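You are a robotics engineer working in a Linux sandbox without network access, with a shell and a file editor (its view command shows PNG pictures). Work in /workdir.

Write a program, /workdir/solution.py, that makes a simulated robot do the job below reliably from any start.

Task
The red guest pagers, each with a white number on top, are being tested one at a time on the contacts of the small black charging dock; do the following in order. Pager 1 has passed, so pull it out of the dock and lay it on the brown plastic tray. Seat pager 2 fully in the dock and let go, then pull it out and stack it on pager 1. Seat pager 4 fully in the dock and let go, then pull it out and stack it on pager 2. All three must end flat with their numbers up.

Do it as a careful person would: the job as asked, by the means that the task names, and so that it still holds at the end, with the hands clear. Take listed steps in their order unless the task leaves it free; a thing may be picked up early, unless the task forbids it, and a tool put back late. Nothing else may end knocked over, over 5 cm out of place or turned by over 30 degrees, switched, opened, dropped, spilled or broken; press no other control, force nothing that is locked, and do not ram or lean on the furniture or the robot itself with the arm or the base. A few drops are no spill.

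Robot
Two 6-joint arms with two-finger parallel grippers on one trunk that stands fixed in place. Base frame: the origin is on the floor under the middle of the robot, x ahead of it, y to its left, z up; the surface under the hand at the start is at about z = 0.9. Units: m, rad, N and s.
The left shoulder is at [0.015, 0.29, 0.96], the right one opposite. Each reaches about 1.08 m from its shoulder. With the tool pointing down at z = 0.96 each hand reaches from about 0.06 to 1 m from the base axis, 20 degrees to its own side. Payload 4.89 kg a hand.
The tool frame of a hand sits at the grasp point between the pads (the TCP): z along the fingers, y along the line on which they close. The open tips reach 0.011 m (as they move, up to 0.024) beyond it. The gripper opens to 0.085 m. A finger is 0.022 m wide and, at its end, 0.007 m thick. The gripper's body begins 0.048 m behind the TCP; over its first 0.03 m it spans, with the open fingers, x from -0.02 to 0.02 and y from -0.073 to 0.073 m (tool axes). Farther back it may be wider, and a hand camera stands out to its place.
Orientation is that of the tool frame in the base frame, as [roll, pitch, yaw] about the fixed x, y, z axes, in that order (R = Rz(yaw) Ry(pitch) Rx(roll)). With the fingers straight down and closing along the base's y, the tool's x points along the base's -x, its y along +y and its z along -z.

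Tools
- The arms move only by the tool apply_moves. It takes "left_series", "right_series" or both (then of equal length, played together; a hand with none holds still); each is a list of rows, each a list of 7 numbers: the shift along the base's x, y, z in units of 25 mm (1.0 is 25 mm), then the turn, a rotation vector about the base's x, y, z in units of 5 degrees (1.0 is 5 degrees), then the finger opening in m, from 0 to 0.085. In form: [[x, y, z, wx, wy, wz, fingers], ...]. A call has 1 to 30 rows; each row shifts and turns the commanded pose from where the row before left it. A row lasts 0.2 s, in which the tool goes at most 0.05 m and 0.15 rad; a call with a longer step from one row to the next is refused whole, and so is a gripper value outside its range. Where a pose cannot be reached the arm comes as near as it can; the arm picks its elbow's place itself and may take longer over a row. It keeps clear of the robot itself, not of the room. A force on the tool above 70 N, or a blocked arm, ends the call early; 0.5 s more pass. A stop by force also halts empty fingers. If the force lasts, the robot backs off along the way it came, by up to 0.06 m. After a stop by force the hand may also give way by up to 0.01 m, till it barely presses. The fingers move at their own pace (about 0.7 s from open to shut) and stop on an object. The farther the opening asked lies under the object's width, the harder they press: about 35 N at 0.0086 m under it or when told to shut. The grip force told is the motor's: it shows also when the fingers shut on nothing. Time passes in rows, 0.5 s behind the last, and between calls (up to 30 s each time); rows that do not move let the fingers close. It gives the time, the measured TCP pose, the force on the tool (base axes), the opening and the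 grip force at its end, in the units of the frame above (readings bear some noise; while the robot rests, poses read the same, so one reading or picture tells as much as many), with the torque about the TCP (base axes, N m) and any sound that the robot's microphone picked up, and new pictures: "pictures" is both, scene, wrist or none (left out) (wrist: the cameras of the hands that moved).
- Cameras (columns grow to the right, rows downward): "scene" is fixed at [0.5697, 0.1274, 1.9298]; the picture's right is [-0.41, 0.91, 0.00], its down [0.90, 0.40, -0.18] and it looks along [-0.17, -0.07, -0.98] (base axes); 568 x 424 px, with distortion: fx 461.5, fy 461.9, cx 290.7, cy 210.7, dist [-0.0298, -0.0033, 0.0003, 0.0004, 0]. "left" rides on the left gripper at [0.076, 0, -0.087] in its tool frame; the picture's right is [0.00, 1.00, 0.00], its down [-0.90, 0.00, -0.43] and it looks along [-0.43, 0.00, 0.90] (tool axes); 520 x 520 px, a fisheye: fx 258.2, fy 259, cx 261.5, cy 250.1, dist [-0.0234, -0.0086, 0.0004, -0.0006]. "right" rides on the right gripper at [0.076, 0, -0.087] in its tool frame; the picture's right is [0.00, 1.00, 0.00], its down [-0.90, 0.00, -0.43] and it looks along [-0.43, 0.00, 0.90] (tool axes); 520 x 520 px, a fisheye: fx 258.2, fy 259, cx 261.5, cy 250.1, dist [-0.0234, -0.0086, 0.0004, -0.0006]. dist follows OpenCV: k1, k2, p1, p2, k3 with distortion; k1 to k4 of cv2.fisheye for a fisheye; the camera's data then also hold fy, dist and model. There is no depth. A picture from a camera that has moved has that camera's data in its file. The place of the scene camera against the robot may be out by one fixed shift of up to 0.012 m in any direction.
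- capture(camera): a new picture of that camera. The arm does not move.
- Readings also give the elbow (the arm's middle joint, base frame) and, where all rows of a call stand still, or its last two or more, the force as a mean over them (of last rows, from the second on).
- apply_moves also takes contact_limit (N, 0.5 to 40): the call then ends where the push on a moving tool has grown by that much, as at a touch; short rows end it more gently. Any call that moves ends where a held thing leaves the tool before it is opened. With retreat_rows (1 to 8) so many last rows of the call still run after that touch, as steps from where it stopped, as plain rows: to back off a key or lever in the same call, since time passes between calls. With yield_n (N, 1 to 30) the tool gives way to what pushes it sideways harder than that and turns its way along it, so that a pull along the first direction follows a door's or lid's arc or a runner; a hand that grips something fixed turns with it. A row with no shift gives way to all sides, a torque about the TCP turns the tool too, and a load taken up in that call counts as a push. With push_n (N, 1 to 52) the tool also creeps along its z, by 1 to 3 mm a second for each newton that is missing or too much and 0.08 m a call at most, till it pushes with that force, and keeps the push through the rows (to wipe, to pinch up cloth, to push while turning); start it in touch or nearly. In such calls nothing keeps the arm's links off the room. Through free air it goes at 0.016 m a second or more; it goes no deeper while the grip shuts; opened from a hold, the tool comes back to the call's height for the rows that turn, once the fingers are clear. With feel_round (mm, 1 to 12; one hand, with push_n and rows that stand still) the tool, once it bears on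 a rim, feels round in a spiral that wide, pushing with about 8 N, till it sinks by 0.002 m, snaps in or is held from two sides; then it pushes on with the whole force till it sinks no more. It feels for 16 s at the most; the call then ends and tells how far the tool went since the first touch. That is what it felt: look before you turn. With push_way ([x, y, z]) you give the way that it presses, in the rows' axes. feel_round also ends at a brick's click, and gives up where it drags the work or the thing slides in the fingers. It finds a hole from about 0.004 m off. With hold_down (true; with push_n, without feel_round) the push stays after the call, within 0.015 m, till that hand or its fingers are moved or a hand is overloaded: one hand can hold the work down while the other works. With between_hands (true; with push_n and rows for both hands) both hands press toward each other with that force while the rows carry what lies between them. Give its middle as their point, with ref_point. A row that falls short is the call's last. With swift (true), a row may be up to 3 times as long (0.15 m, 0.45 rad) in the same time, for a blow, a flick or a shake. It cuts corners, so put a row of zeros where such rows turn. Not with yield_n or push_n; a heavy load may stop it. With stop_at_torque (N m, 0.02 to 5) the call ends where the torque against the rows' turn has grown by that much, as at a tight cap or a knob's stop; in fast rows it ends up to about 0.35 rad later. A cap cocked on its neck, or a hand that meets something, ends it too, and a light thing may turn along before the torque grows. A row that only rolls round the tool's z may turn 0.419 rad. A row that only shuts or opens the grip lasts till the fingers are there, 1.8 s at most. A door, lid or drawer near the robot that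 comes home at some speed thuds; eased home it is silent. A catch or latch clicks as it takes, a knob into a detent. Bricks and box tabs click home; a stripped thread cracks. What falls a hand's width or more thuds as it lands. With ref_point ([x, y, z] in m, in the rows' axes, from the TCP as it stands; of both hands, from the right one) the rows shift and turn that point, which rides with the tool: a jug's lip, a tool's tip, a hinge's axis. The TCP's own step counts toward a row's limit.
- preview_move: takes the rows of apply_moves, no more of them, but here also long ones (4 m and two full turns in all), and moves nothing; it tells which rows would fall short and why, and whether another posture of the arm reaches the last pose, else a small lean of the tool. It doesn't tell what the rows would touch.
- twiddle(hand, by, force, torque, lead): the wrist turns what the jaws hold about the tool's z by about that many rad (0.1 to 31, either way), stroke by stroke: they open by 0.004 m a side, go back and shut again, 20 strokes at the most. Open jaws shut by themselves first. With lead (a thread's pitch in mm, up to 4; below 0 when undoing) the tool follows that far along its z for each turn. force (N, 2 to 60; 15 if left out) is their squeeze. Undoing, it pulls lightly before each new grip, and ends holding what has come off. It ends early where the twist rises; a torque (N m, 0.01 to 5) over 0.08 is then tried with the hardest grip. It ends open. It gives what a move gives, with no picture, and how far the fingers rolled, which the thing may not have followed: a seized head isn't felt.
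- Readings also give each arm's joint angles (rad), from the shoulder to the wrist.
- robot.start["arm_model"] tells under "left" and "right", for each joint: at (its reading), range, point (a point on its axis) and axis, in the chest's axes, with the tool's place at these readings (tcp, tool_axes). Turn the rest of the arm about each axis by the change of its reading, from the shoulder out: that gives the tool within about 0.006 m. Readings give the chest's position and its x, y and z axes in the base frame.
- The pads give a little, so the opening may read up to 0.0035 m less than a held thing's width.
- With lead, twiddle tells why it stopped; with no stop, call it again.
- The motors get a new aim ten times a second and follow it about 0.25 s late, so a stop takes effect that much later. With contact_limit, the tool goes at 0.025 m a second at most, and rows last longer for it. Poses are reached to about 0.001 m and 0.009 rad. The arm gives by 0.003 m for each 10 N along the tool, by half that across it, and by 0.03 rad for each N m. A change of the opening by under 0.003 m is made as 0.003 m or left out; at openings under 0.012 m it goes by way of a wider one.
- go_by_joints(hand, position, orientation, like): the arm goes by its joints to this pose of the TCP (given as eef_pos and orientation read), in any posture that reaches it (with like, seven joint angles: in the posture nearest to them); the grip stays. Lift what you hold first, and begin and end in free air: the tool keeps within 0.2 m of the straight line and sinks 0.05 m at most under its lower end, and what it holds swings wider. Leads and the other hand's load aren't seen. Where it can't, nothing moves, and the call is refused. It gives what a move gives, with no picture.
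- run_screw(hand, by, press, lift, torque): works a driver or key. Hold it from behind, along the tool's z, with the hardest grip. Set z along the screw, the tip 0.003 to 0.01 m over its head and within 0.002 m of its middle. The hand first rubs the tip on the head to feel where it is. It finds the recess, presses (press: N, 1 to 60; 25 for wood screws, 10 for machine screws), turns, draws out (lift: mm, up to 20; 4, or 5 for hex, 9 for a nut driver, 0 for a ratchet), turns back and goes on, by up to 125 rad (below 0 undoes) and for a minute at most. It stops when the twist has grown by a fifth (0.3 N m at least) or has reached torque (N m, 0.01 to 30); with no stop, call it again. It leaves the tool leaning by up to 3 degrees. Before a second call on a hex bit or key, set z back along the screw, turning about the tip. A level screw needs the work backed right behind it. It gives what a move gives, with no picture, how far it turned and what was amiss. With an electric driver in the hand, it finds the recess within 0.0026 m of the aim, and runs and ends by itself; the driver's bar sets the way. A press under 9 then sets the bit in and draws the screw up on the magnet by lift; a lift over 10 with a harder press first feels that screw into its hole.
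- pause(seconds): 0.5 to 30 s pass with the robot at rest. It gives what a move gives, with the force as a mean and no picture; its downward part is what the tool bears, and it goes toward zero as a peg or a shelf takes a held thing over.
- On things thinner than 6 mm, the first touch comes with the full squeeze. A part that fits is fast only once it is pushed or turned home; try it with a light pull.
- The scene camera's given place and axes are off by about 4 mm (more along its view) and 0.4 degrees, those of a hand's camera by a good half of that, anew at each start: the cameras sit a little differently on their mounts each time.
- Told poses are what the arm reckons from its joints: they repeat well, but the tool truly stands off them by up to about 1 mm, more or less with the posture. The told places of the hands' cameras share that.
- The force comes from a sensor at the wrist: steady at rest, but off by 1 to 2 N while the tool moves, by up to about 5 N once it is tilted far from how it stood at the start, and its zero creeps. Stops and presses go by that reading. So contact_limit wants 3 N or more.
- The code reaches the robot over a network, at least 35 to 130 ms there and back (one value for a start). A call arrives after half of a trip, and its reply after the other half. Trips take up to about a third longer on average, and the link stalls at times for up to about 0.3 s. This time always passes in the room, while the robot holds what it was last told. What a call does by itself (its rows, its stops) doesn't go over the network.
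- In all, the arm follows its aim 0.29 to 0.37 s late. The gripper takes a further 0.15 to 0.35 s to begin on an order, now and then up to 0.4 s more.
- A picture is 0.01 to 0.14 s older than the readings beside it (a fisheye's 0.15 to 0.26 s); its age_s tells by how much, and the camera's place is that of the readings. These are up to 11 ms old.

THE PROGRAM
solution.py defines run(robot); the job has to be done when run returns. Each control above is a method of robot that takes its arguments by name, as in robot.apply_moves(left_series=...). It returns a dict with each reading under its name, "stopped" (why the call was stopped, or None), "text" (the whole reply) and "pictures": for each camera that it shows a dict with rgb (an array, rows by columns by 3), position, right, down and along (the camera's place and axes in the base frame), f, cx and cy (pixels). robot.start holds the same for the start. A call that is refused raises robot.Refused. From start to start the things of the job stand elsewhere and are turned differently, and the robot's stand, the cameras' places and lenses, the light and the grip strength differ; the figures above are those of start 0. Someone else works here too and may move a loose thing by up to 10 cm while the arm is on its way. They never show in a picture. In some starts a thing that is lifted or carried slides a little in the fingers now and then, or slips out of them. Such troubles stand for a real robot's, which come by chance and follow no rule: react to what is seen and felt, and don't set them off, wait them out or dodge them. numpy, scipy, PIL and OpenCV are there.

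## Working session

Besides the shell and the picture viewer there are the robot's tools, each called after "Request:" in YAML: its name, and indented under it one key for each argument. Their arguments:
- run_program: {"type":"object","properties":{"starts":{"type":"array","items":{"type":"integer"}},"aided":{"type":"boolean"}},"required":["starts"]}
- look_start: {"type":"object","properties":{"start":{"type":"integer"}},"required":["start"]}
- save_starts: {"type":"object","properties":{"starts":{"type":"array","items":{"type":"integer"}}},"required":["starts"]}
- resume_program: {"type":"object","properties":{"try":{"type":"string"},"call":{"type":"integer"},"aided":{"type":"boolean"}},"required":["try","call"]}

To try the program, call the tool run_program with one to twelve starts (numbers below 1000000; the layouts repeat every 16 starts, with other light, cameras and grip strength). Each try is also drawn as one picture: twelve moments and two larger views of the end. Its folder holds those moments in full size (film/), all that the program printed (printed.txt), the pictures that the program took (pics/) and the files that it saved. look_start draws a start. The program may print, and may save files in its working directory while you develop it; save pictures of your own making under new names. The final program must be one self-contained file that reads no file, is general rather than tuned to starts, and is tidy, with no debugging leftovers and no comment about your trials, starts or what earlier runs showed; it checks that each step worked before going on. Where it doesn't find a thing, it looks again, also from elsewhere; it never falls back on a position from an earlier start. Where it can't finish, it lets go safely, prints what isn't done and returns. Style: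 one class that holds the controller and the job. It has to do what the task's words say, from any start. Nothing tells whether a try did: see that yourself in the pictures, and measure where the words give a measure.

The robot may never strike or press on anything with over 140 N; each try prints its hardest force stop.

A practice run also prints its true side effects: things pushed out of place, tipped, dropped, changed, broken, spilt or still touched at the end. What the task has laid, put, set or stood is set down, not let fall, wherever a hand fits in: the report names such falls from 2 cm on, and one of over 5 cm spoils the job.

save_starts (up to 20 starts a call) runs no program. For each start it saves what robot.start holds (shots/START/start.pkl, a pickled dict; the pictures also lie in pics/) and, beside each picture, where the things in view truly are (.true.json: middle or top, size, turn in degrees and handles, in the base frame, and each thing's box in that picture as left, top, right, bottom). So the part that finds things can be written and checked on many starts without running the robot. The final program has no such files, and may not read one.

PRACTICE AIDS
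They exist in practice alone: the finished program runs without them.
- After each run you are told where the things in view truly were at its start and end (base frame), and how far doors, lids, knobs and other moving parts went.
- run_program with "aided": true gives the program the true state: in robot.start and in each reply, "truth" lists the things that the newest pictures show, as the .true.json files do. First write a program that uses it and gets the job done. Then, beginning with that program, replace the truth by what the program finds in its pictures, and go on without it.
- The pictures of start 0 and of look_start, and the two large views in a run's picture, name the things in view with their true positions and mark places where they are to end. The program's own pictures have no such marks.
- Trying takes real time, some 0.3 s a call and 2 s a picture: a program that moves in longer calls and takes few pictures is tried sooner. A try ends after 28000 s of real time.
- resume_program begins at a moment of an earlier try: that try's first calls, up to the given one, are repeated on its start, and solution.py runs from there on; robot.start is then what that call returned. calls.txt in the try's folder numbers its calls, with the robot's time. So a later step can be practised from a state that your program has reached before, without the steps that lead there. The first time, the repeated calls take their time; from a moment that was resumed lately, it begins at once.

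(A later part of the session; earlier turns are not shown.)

View /workdir/tmp/m.png

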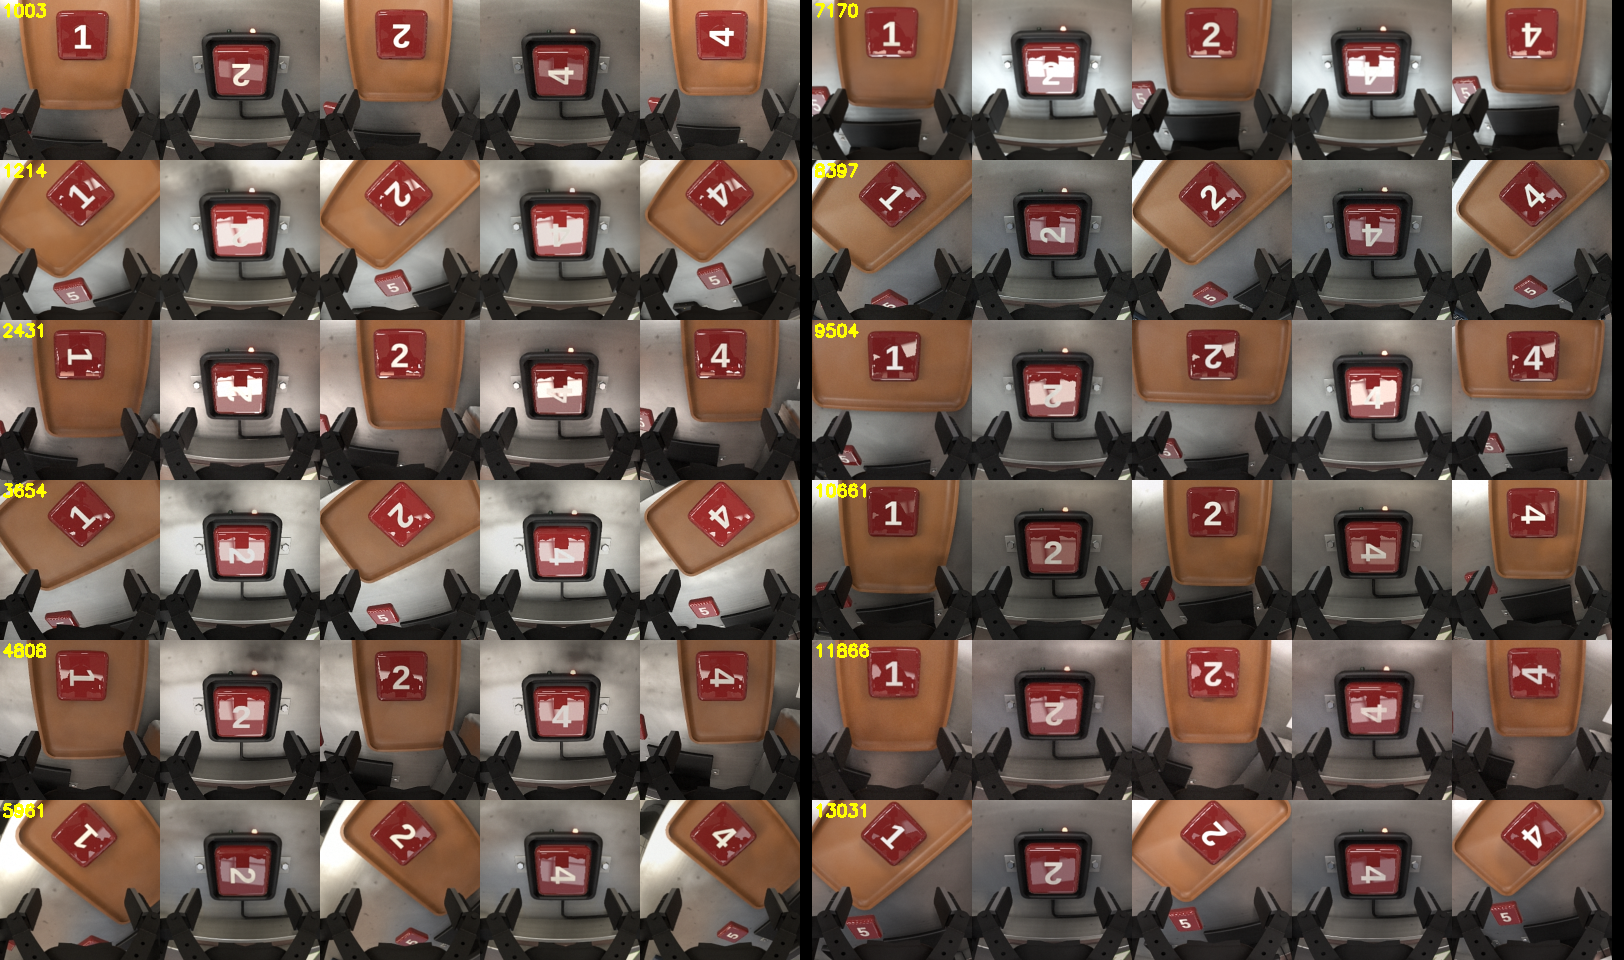

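```bash
cd /workdir && ls; ls -d */024* 2>/dev/null | head -20; cat tmp/tile.py; cat tmp/sheet.py
```

```text
job.py
log.txt
pics
runs
shots
solution.py
start0
tmp
runs/024_start1003
runs/024_start10661
runs/024_start11866
runs/024_start1214
runs/024_start13031
runs/024_start2431
runs/024_start3654
runs/024_start4808
runs/024_start5961
runs/024_start7170
runs/024_start8397
runs/024_start9504
import sys,cv2,glob,numpy as np
run=sys.argv[1]; a,b=int(sys.argv[2]),int(sys.argv[3]); step=int(sys.argv[4]) if len(sys.argv)>4 else 1; s=int(sys.argv[5]) if len(sys.argv)>5 else 400
fs=[f for f in sorted(glob.glob(f'runs/{run}/pics/*.png')) if a<=int(f.split('/')[-1].split('_')[0])<=b][::step]
n=1600//s; T=[]
for f in fs:
    im=cv2.resize(cv2.imread(f),(s,s),interpolation=cv2.INTER_AREA); cv2.putText(im,f.split('/')[-1][:-4],(2,16),0,0.55,(0,255,255),2); T.append(im)
while len(T)%n: T.append(T[0]*0)
cv2.imwrite('tmp/m.png',np.vstack([np.hstack(T[i:i+n]) for i in range(0,len(T),n)]))
import sys,glob,json,cv2,numpy as np
rows=[]
for r in sorted(glob.glob(f'runs/{sys.argv[1]}_start*'),key=lambda r:int(r.split('start')[1])):
    calls=[l.split()[3] for l in open(r+'/calls.txt') if l[0].isdigit()]
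    pics=sorted(f for f in glob.glob(r+'/pics/*.png') if not f.split('/')[-1].startswith('000'))
    caps=[i for i,c in enumerate(calls) if c=='capture']; assert len(caps)==len(pics),(len(caps),len(pics))
    pos=[np.array(json.load(open(f[:-3]+'json'))['position']) for f in pics]
    seated=[k for k,i in enumerate(caps) if calls[i-1]=='pause']
    near=[k for k in range(len(pics)) if pos[k][2]<1.25 and np.linalg.norm((pos[k]-pos[-1])[:2])<0.17 and pos[k][1]>0.1]
    pick=[max(k for k in near if k<seated[0]),seated[0],max(k for k in near if k<seated[-1]),seated[-1],len(pics)-1]
    tiles=[cv2.resize(cv2.imread(pics[k])[110:430,100:420],(160,160),interpolation=cv2.INTER_AREA) for k in pick]
    cv2.putText(tiles[0],r.split('start')[1]+(' x%d'%len(seated) if len(seated)!=2 else ''),(2,16),0,0.55,(0,255,255),2)
    rows.append(np.hstack(tiles+[np.zeros((160,12,3),np.uint8)]))
if len(rows)%2: rows.append(rows[0]*0)
h=len(rows)//2
cv2.imwrite('tmp/m.png',np.hstack([np.vstack(rows[:h]),np.vstack(rows[h:])]))
```

```bash
cd /workdir && cat runs/024_start4808/printed.txt | cut -c1-220; ls runs/024_start4808/pics/*.png | wc -l; ls runs/024_start4808; python tmp/tile.py 024_start4808 0 999 1 200; grep -nE "truth|open\(|pickle|imwrite|savez" solution.py
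```

```text
Pager 1 slipped out of the fingers.
Done: lay pager 1 on the tray.
Done: seat pager 2 in the dock.
Done: stack pager 2 on pager 1.
Done: seat pager 4 in the dock.
Pager 4 slipped out of the fingers.
Done: stack pager 4 on pager 2.
63
calls.txt
film
film.png
pics
printed.txt
solution.py
```

View /workdir/tmp/m.png

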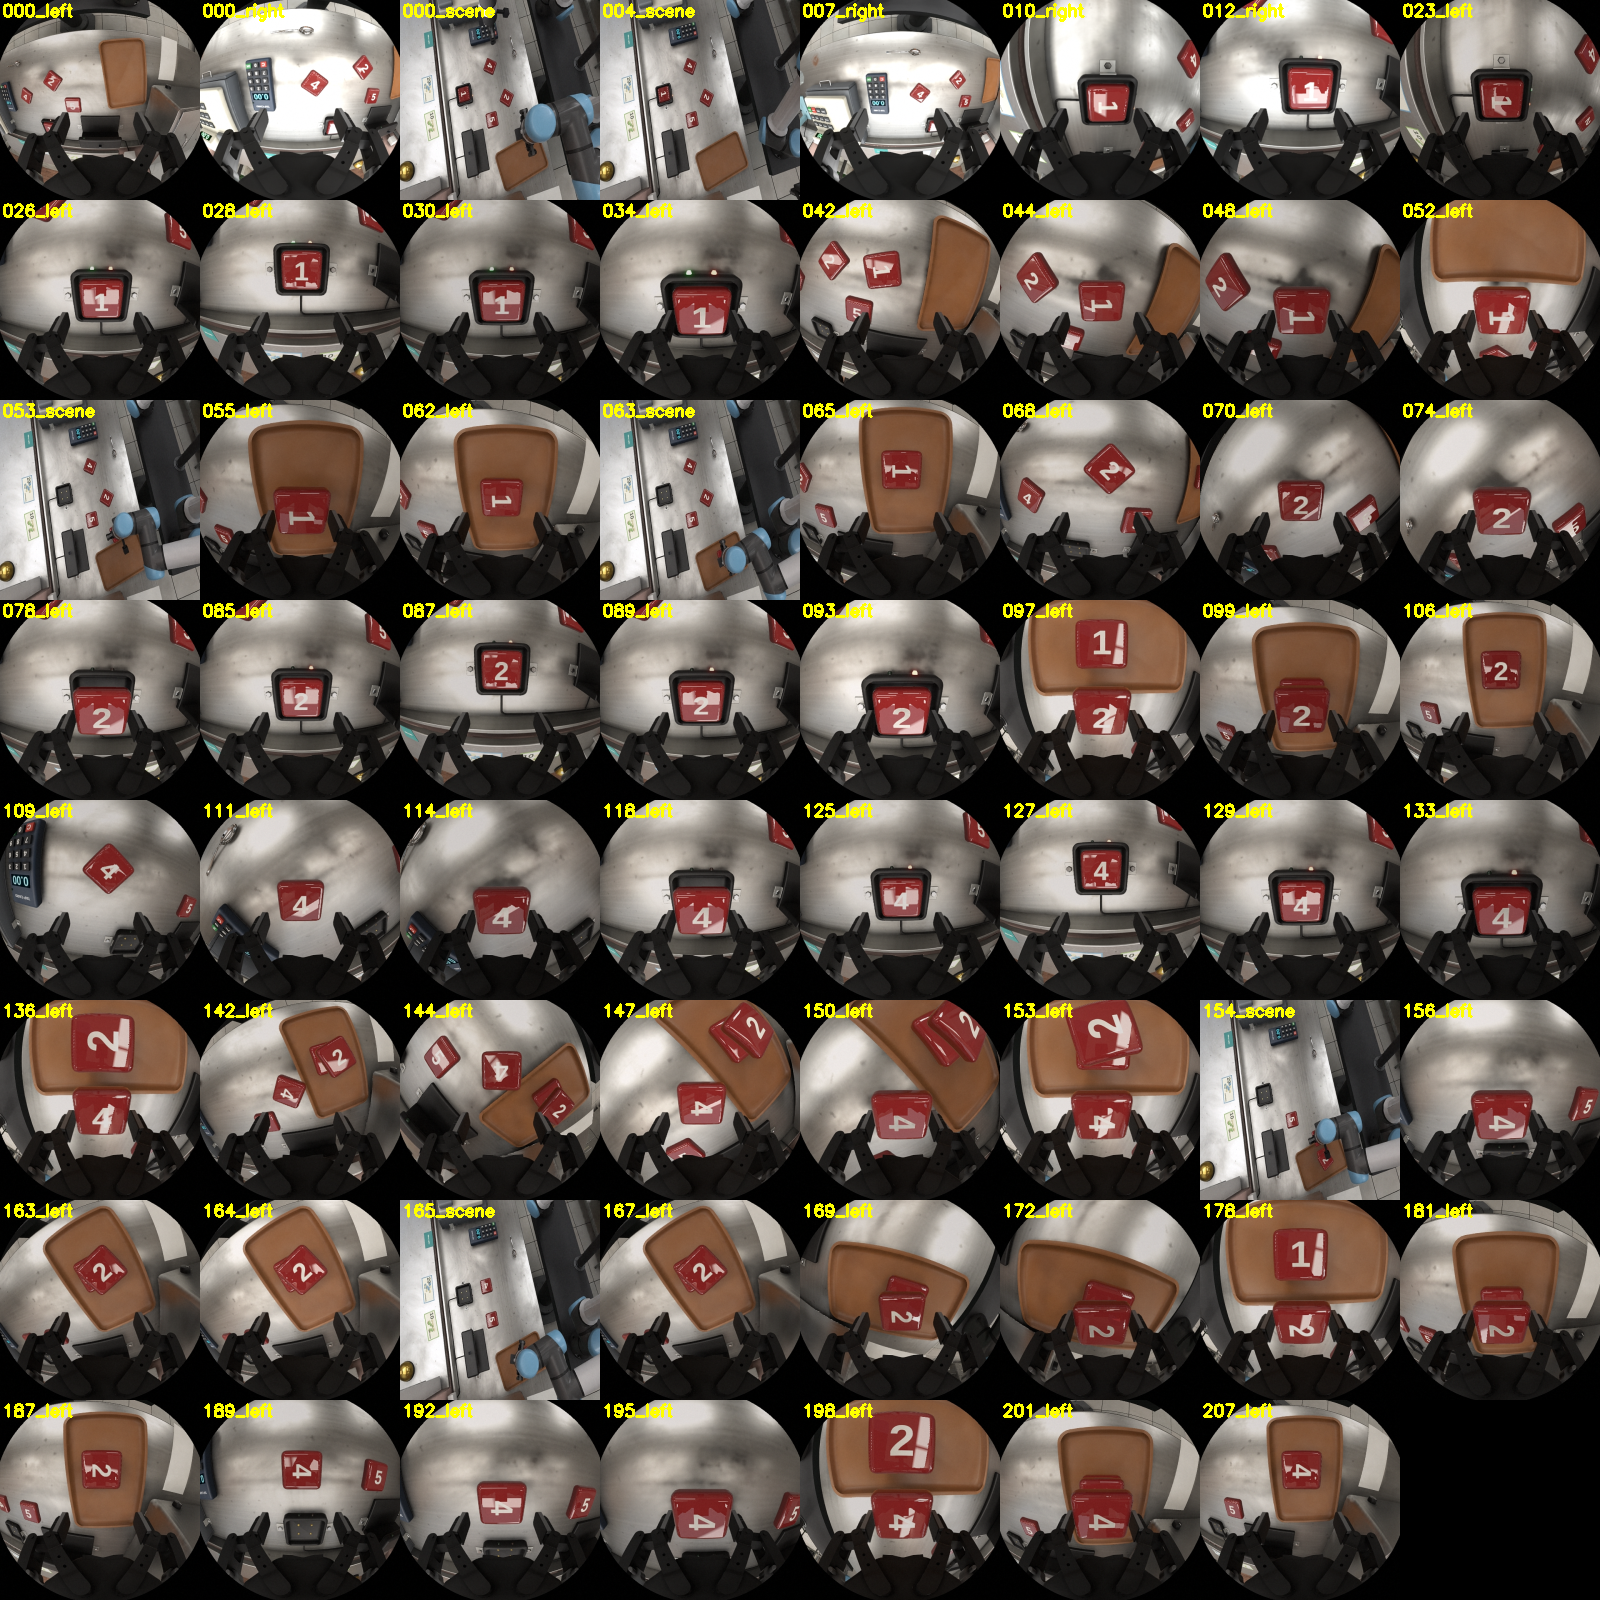

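View /workdir/runs/024_start4808/film.png

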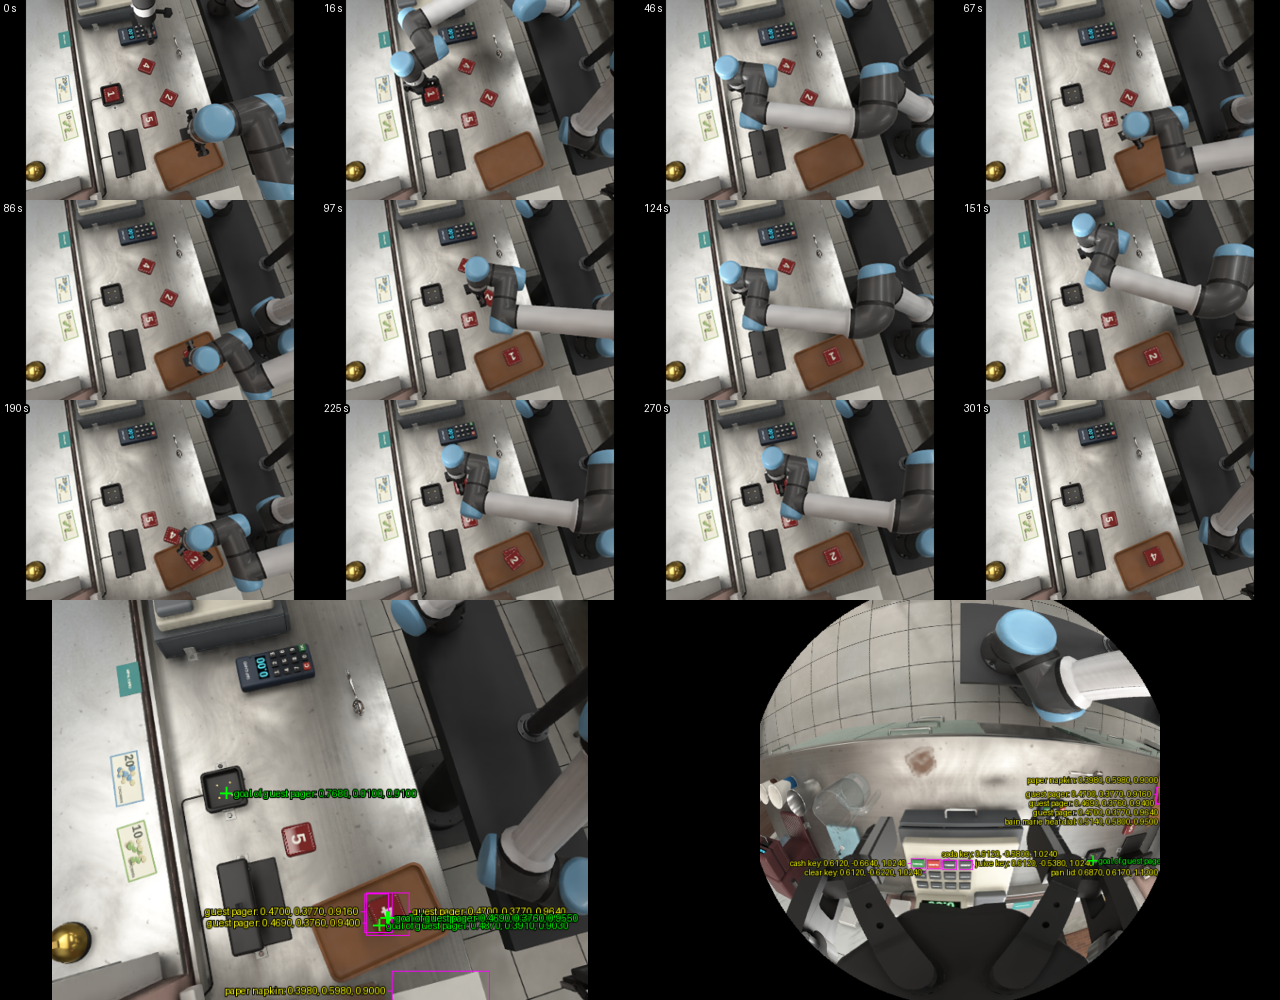

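```bash
cd /workdir && for r in 022 023 024; do for d in runs/${r}_start*; do n=$(grep -c "slipped" $d/printed.txt); k=$(grep -c "^Done" $d/printed.txt); cmp -s $d/solution.py solution.py && s=same || s=DIFF; echo "$d slips=$n done=$k $s"; done; done; cat runs/02[234]_start*/printed.txt | sed 's/[0-9]/N/g' | sort | uniq -c
```

```text
runs/022_start200 slips=0 done=5 same
runs/022_start201 slips=0 done=5 same
runs/022_start202 slips=5 done=5 same
runs/022_start203 slips=0 done=5 same
runs/022_start204 slips=0 done=5 same
runs/022_start205 slips=1 done=5 same
runs/022_start206 slips=0 done=5 same
runs/022_start207 slips=2 done=5 same
runs/023_start208 slips=1 done=5 same
runs/023_start209 slips=2 done=5 same
runs/023_start210 slips=0 done=5 same
runs/023_start211 slips=0 done=5 same
runs/023_start212 slips=0 done=5 same
runs/023_start213 slips=2 done=5 same
runs/023_start214 slips=5 done=5 same
runs/023_start215 slips=0 done=5 same
runs/024_start1003 slips=0 done=5 same
runs/024_start10661 slips=4 done=5 same
runs/024_start11866 slips=1 done=5 same
runs/024_start1214 slips=0 done=5 same
runs/024_start13031 slips=0 done=5 same
runs/024_start2431 slips=0 done=5 same
runs/024_start3654 slips=0 done=5 same
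runs/024_start4808 slips=2 done=5 same
runs/024_start5961 slips=2 done=5 same
runs/024_start7170 slips=0 done=5 same
runs/024_start8397 slips=4 done=5 same
runs/024_start9504 slips=0 done=5 same
     28 Done: lay pager N on the tray.
     56 Done: seat pager N in the dock.
     56 Done: stack pager N on pager N.
     31 Pager N slipped out of the fingers.
```

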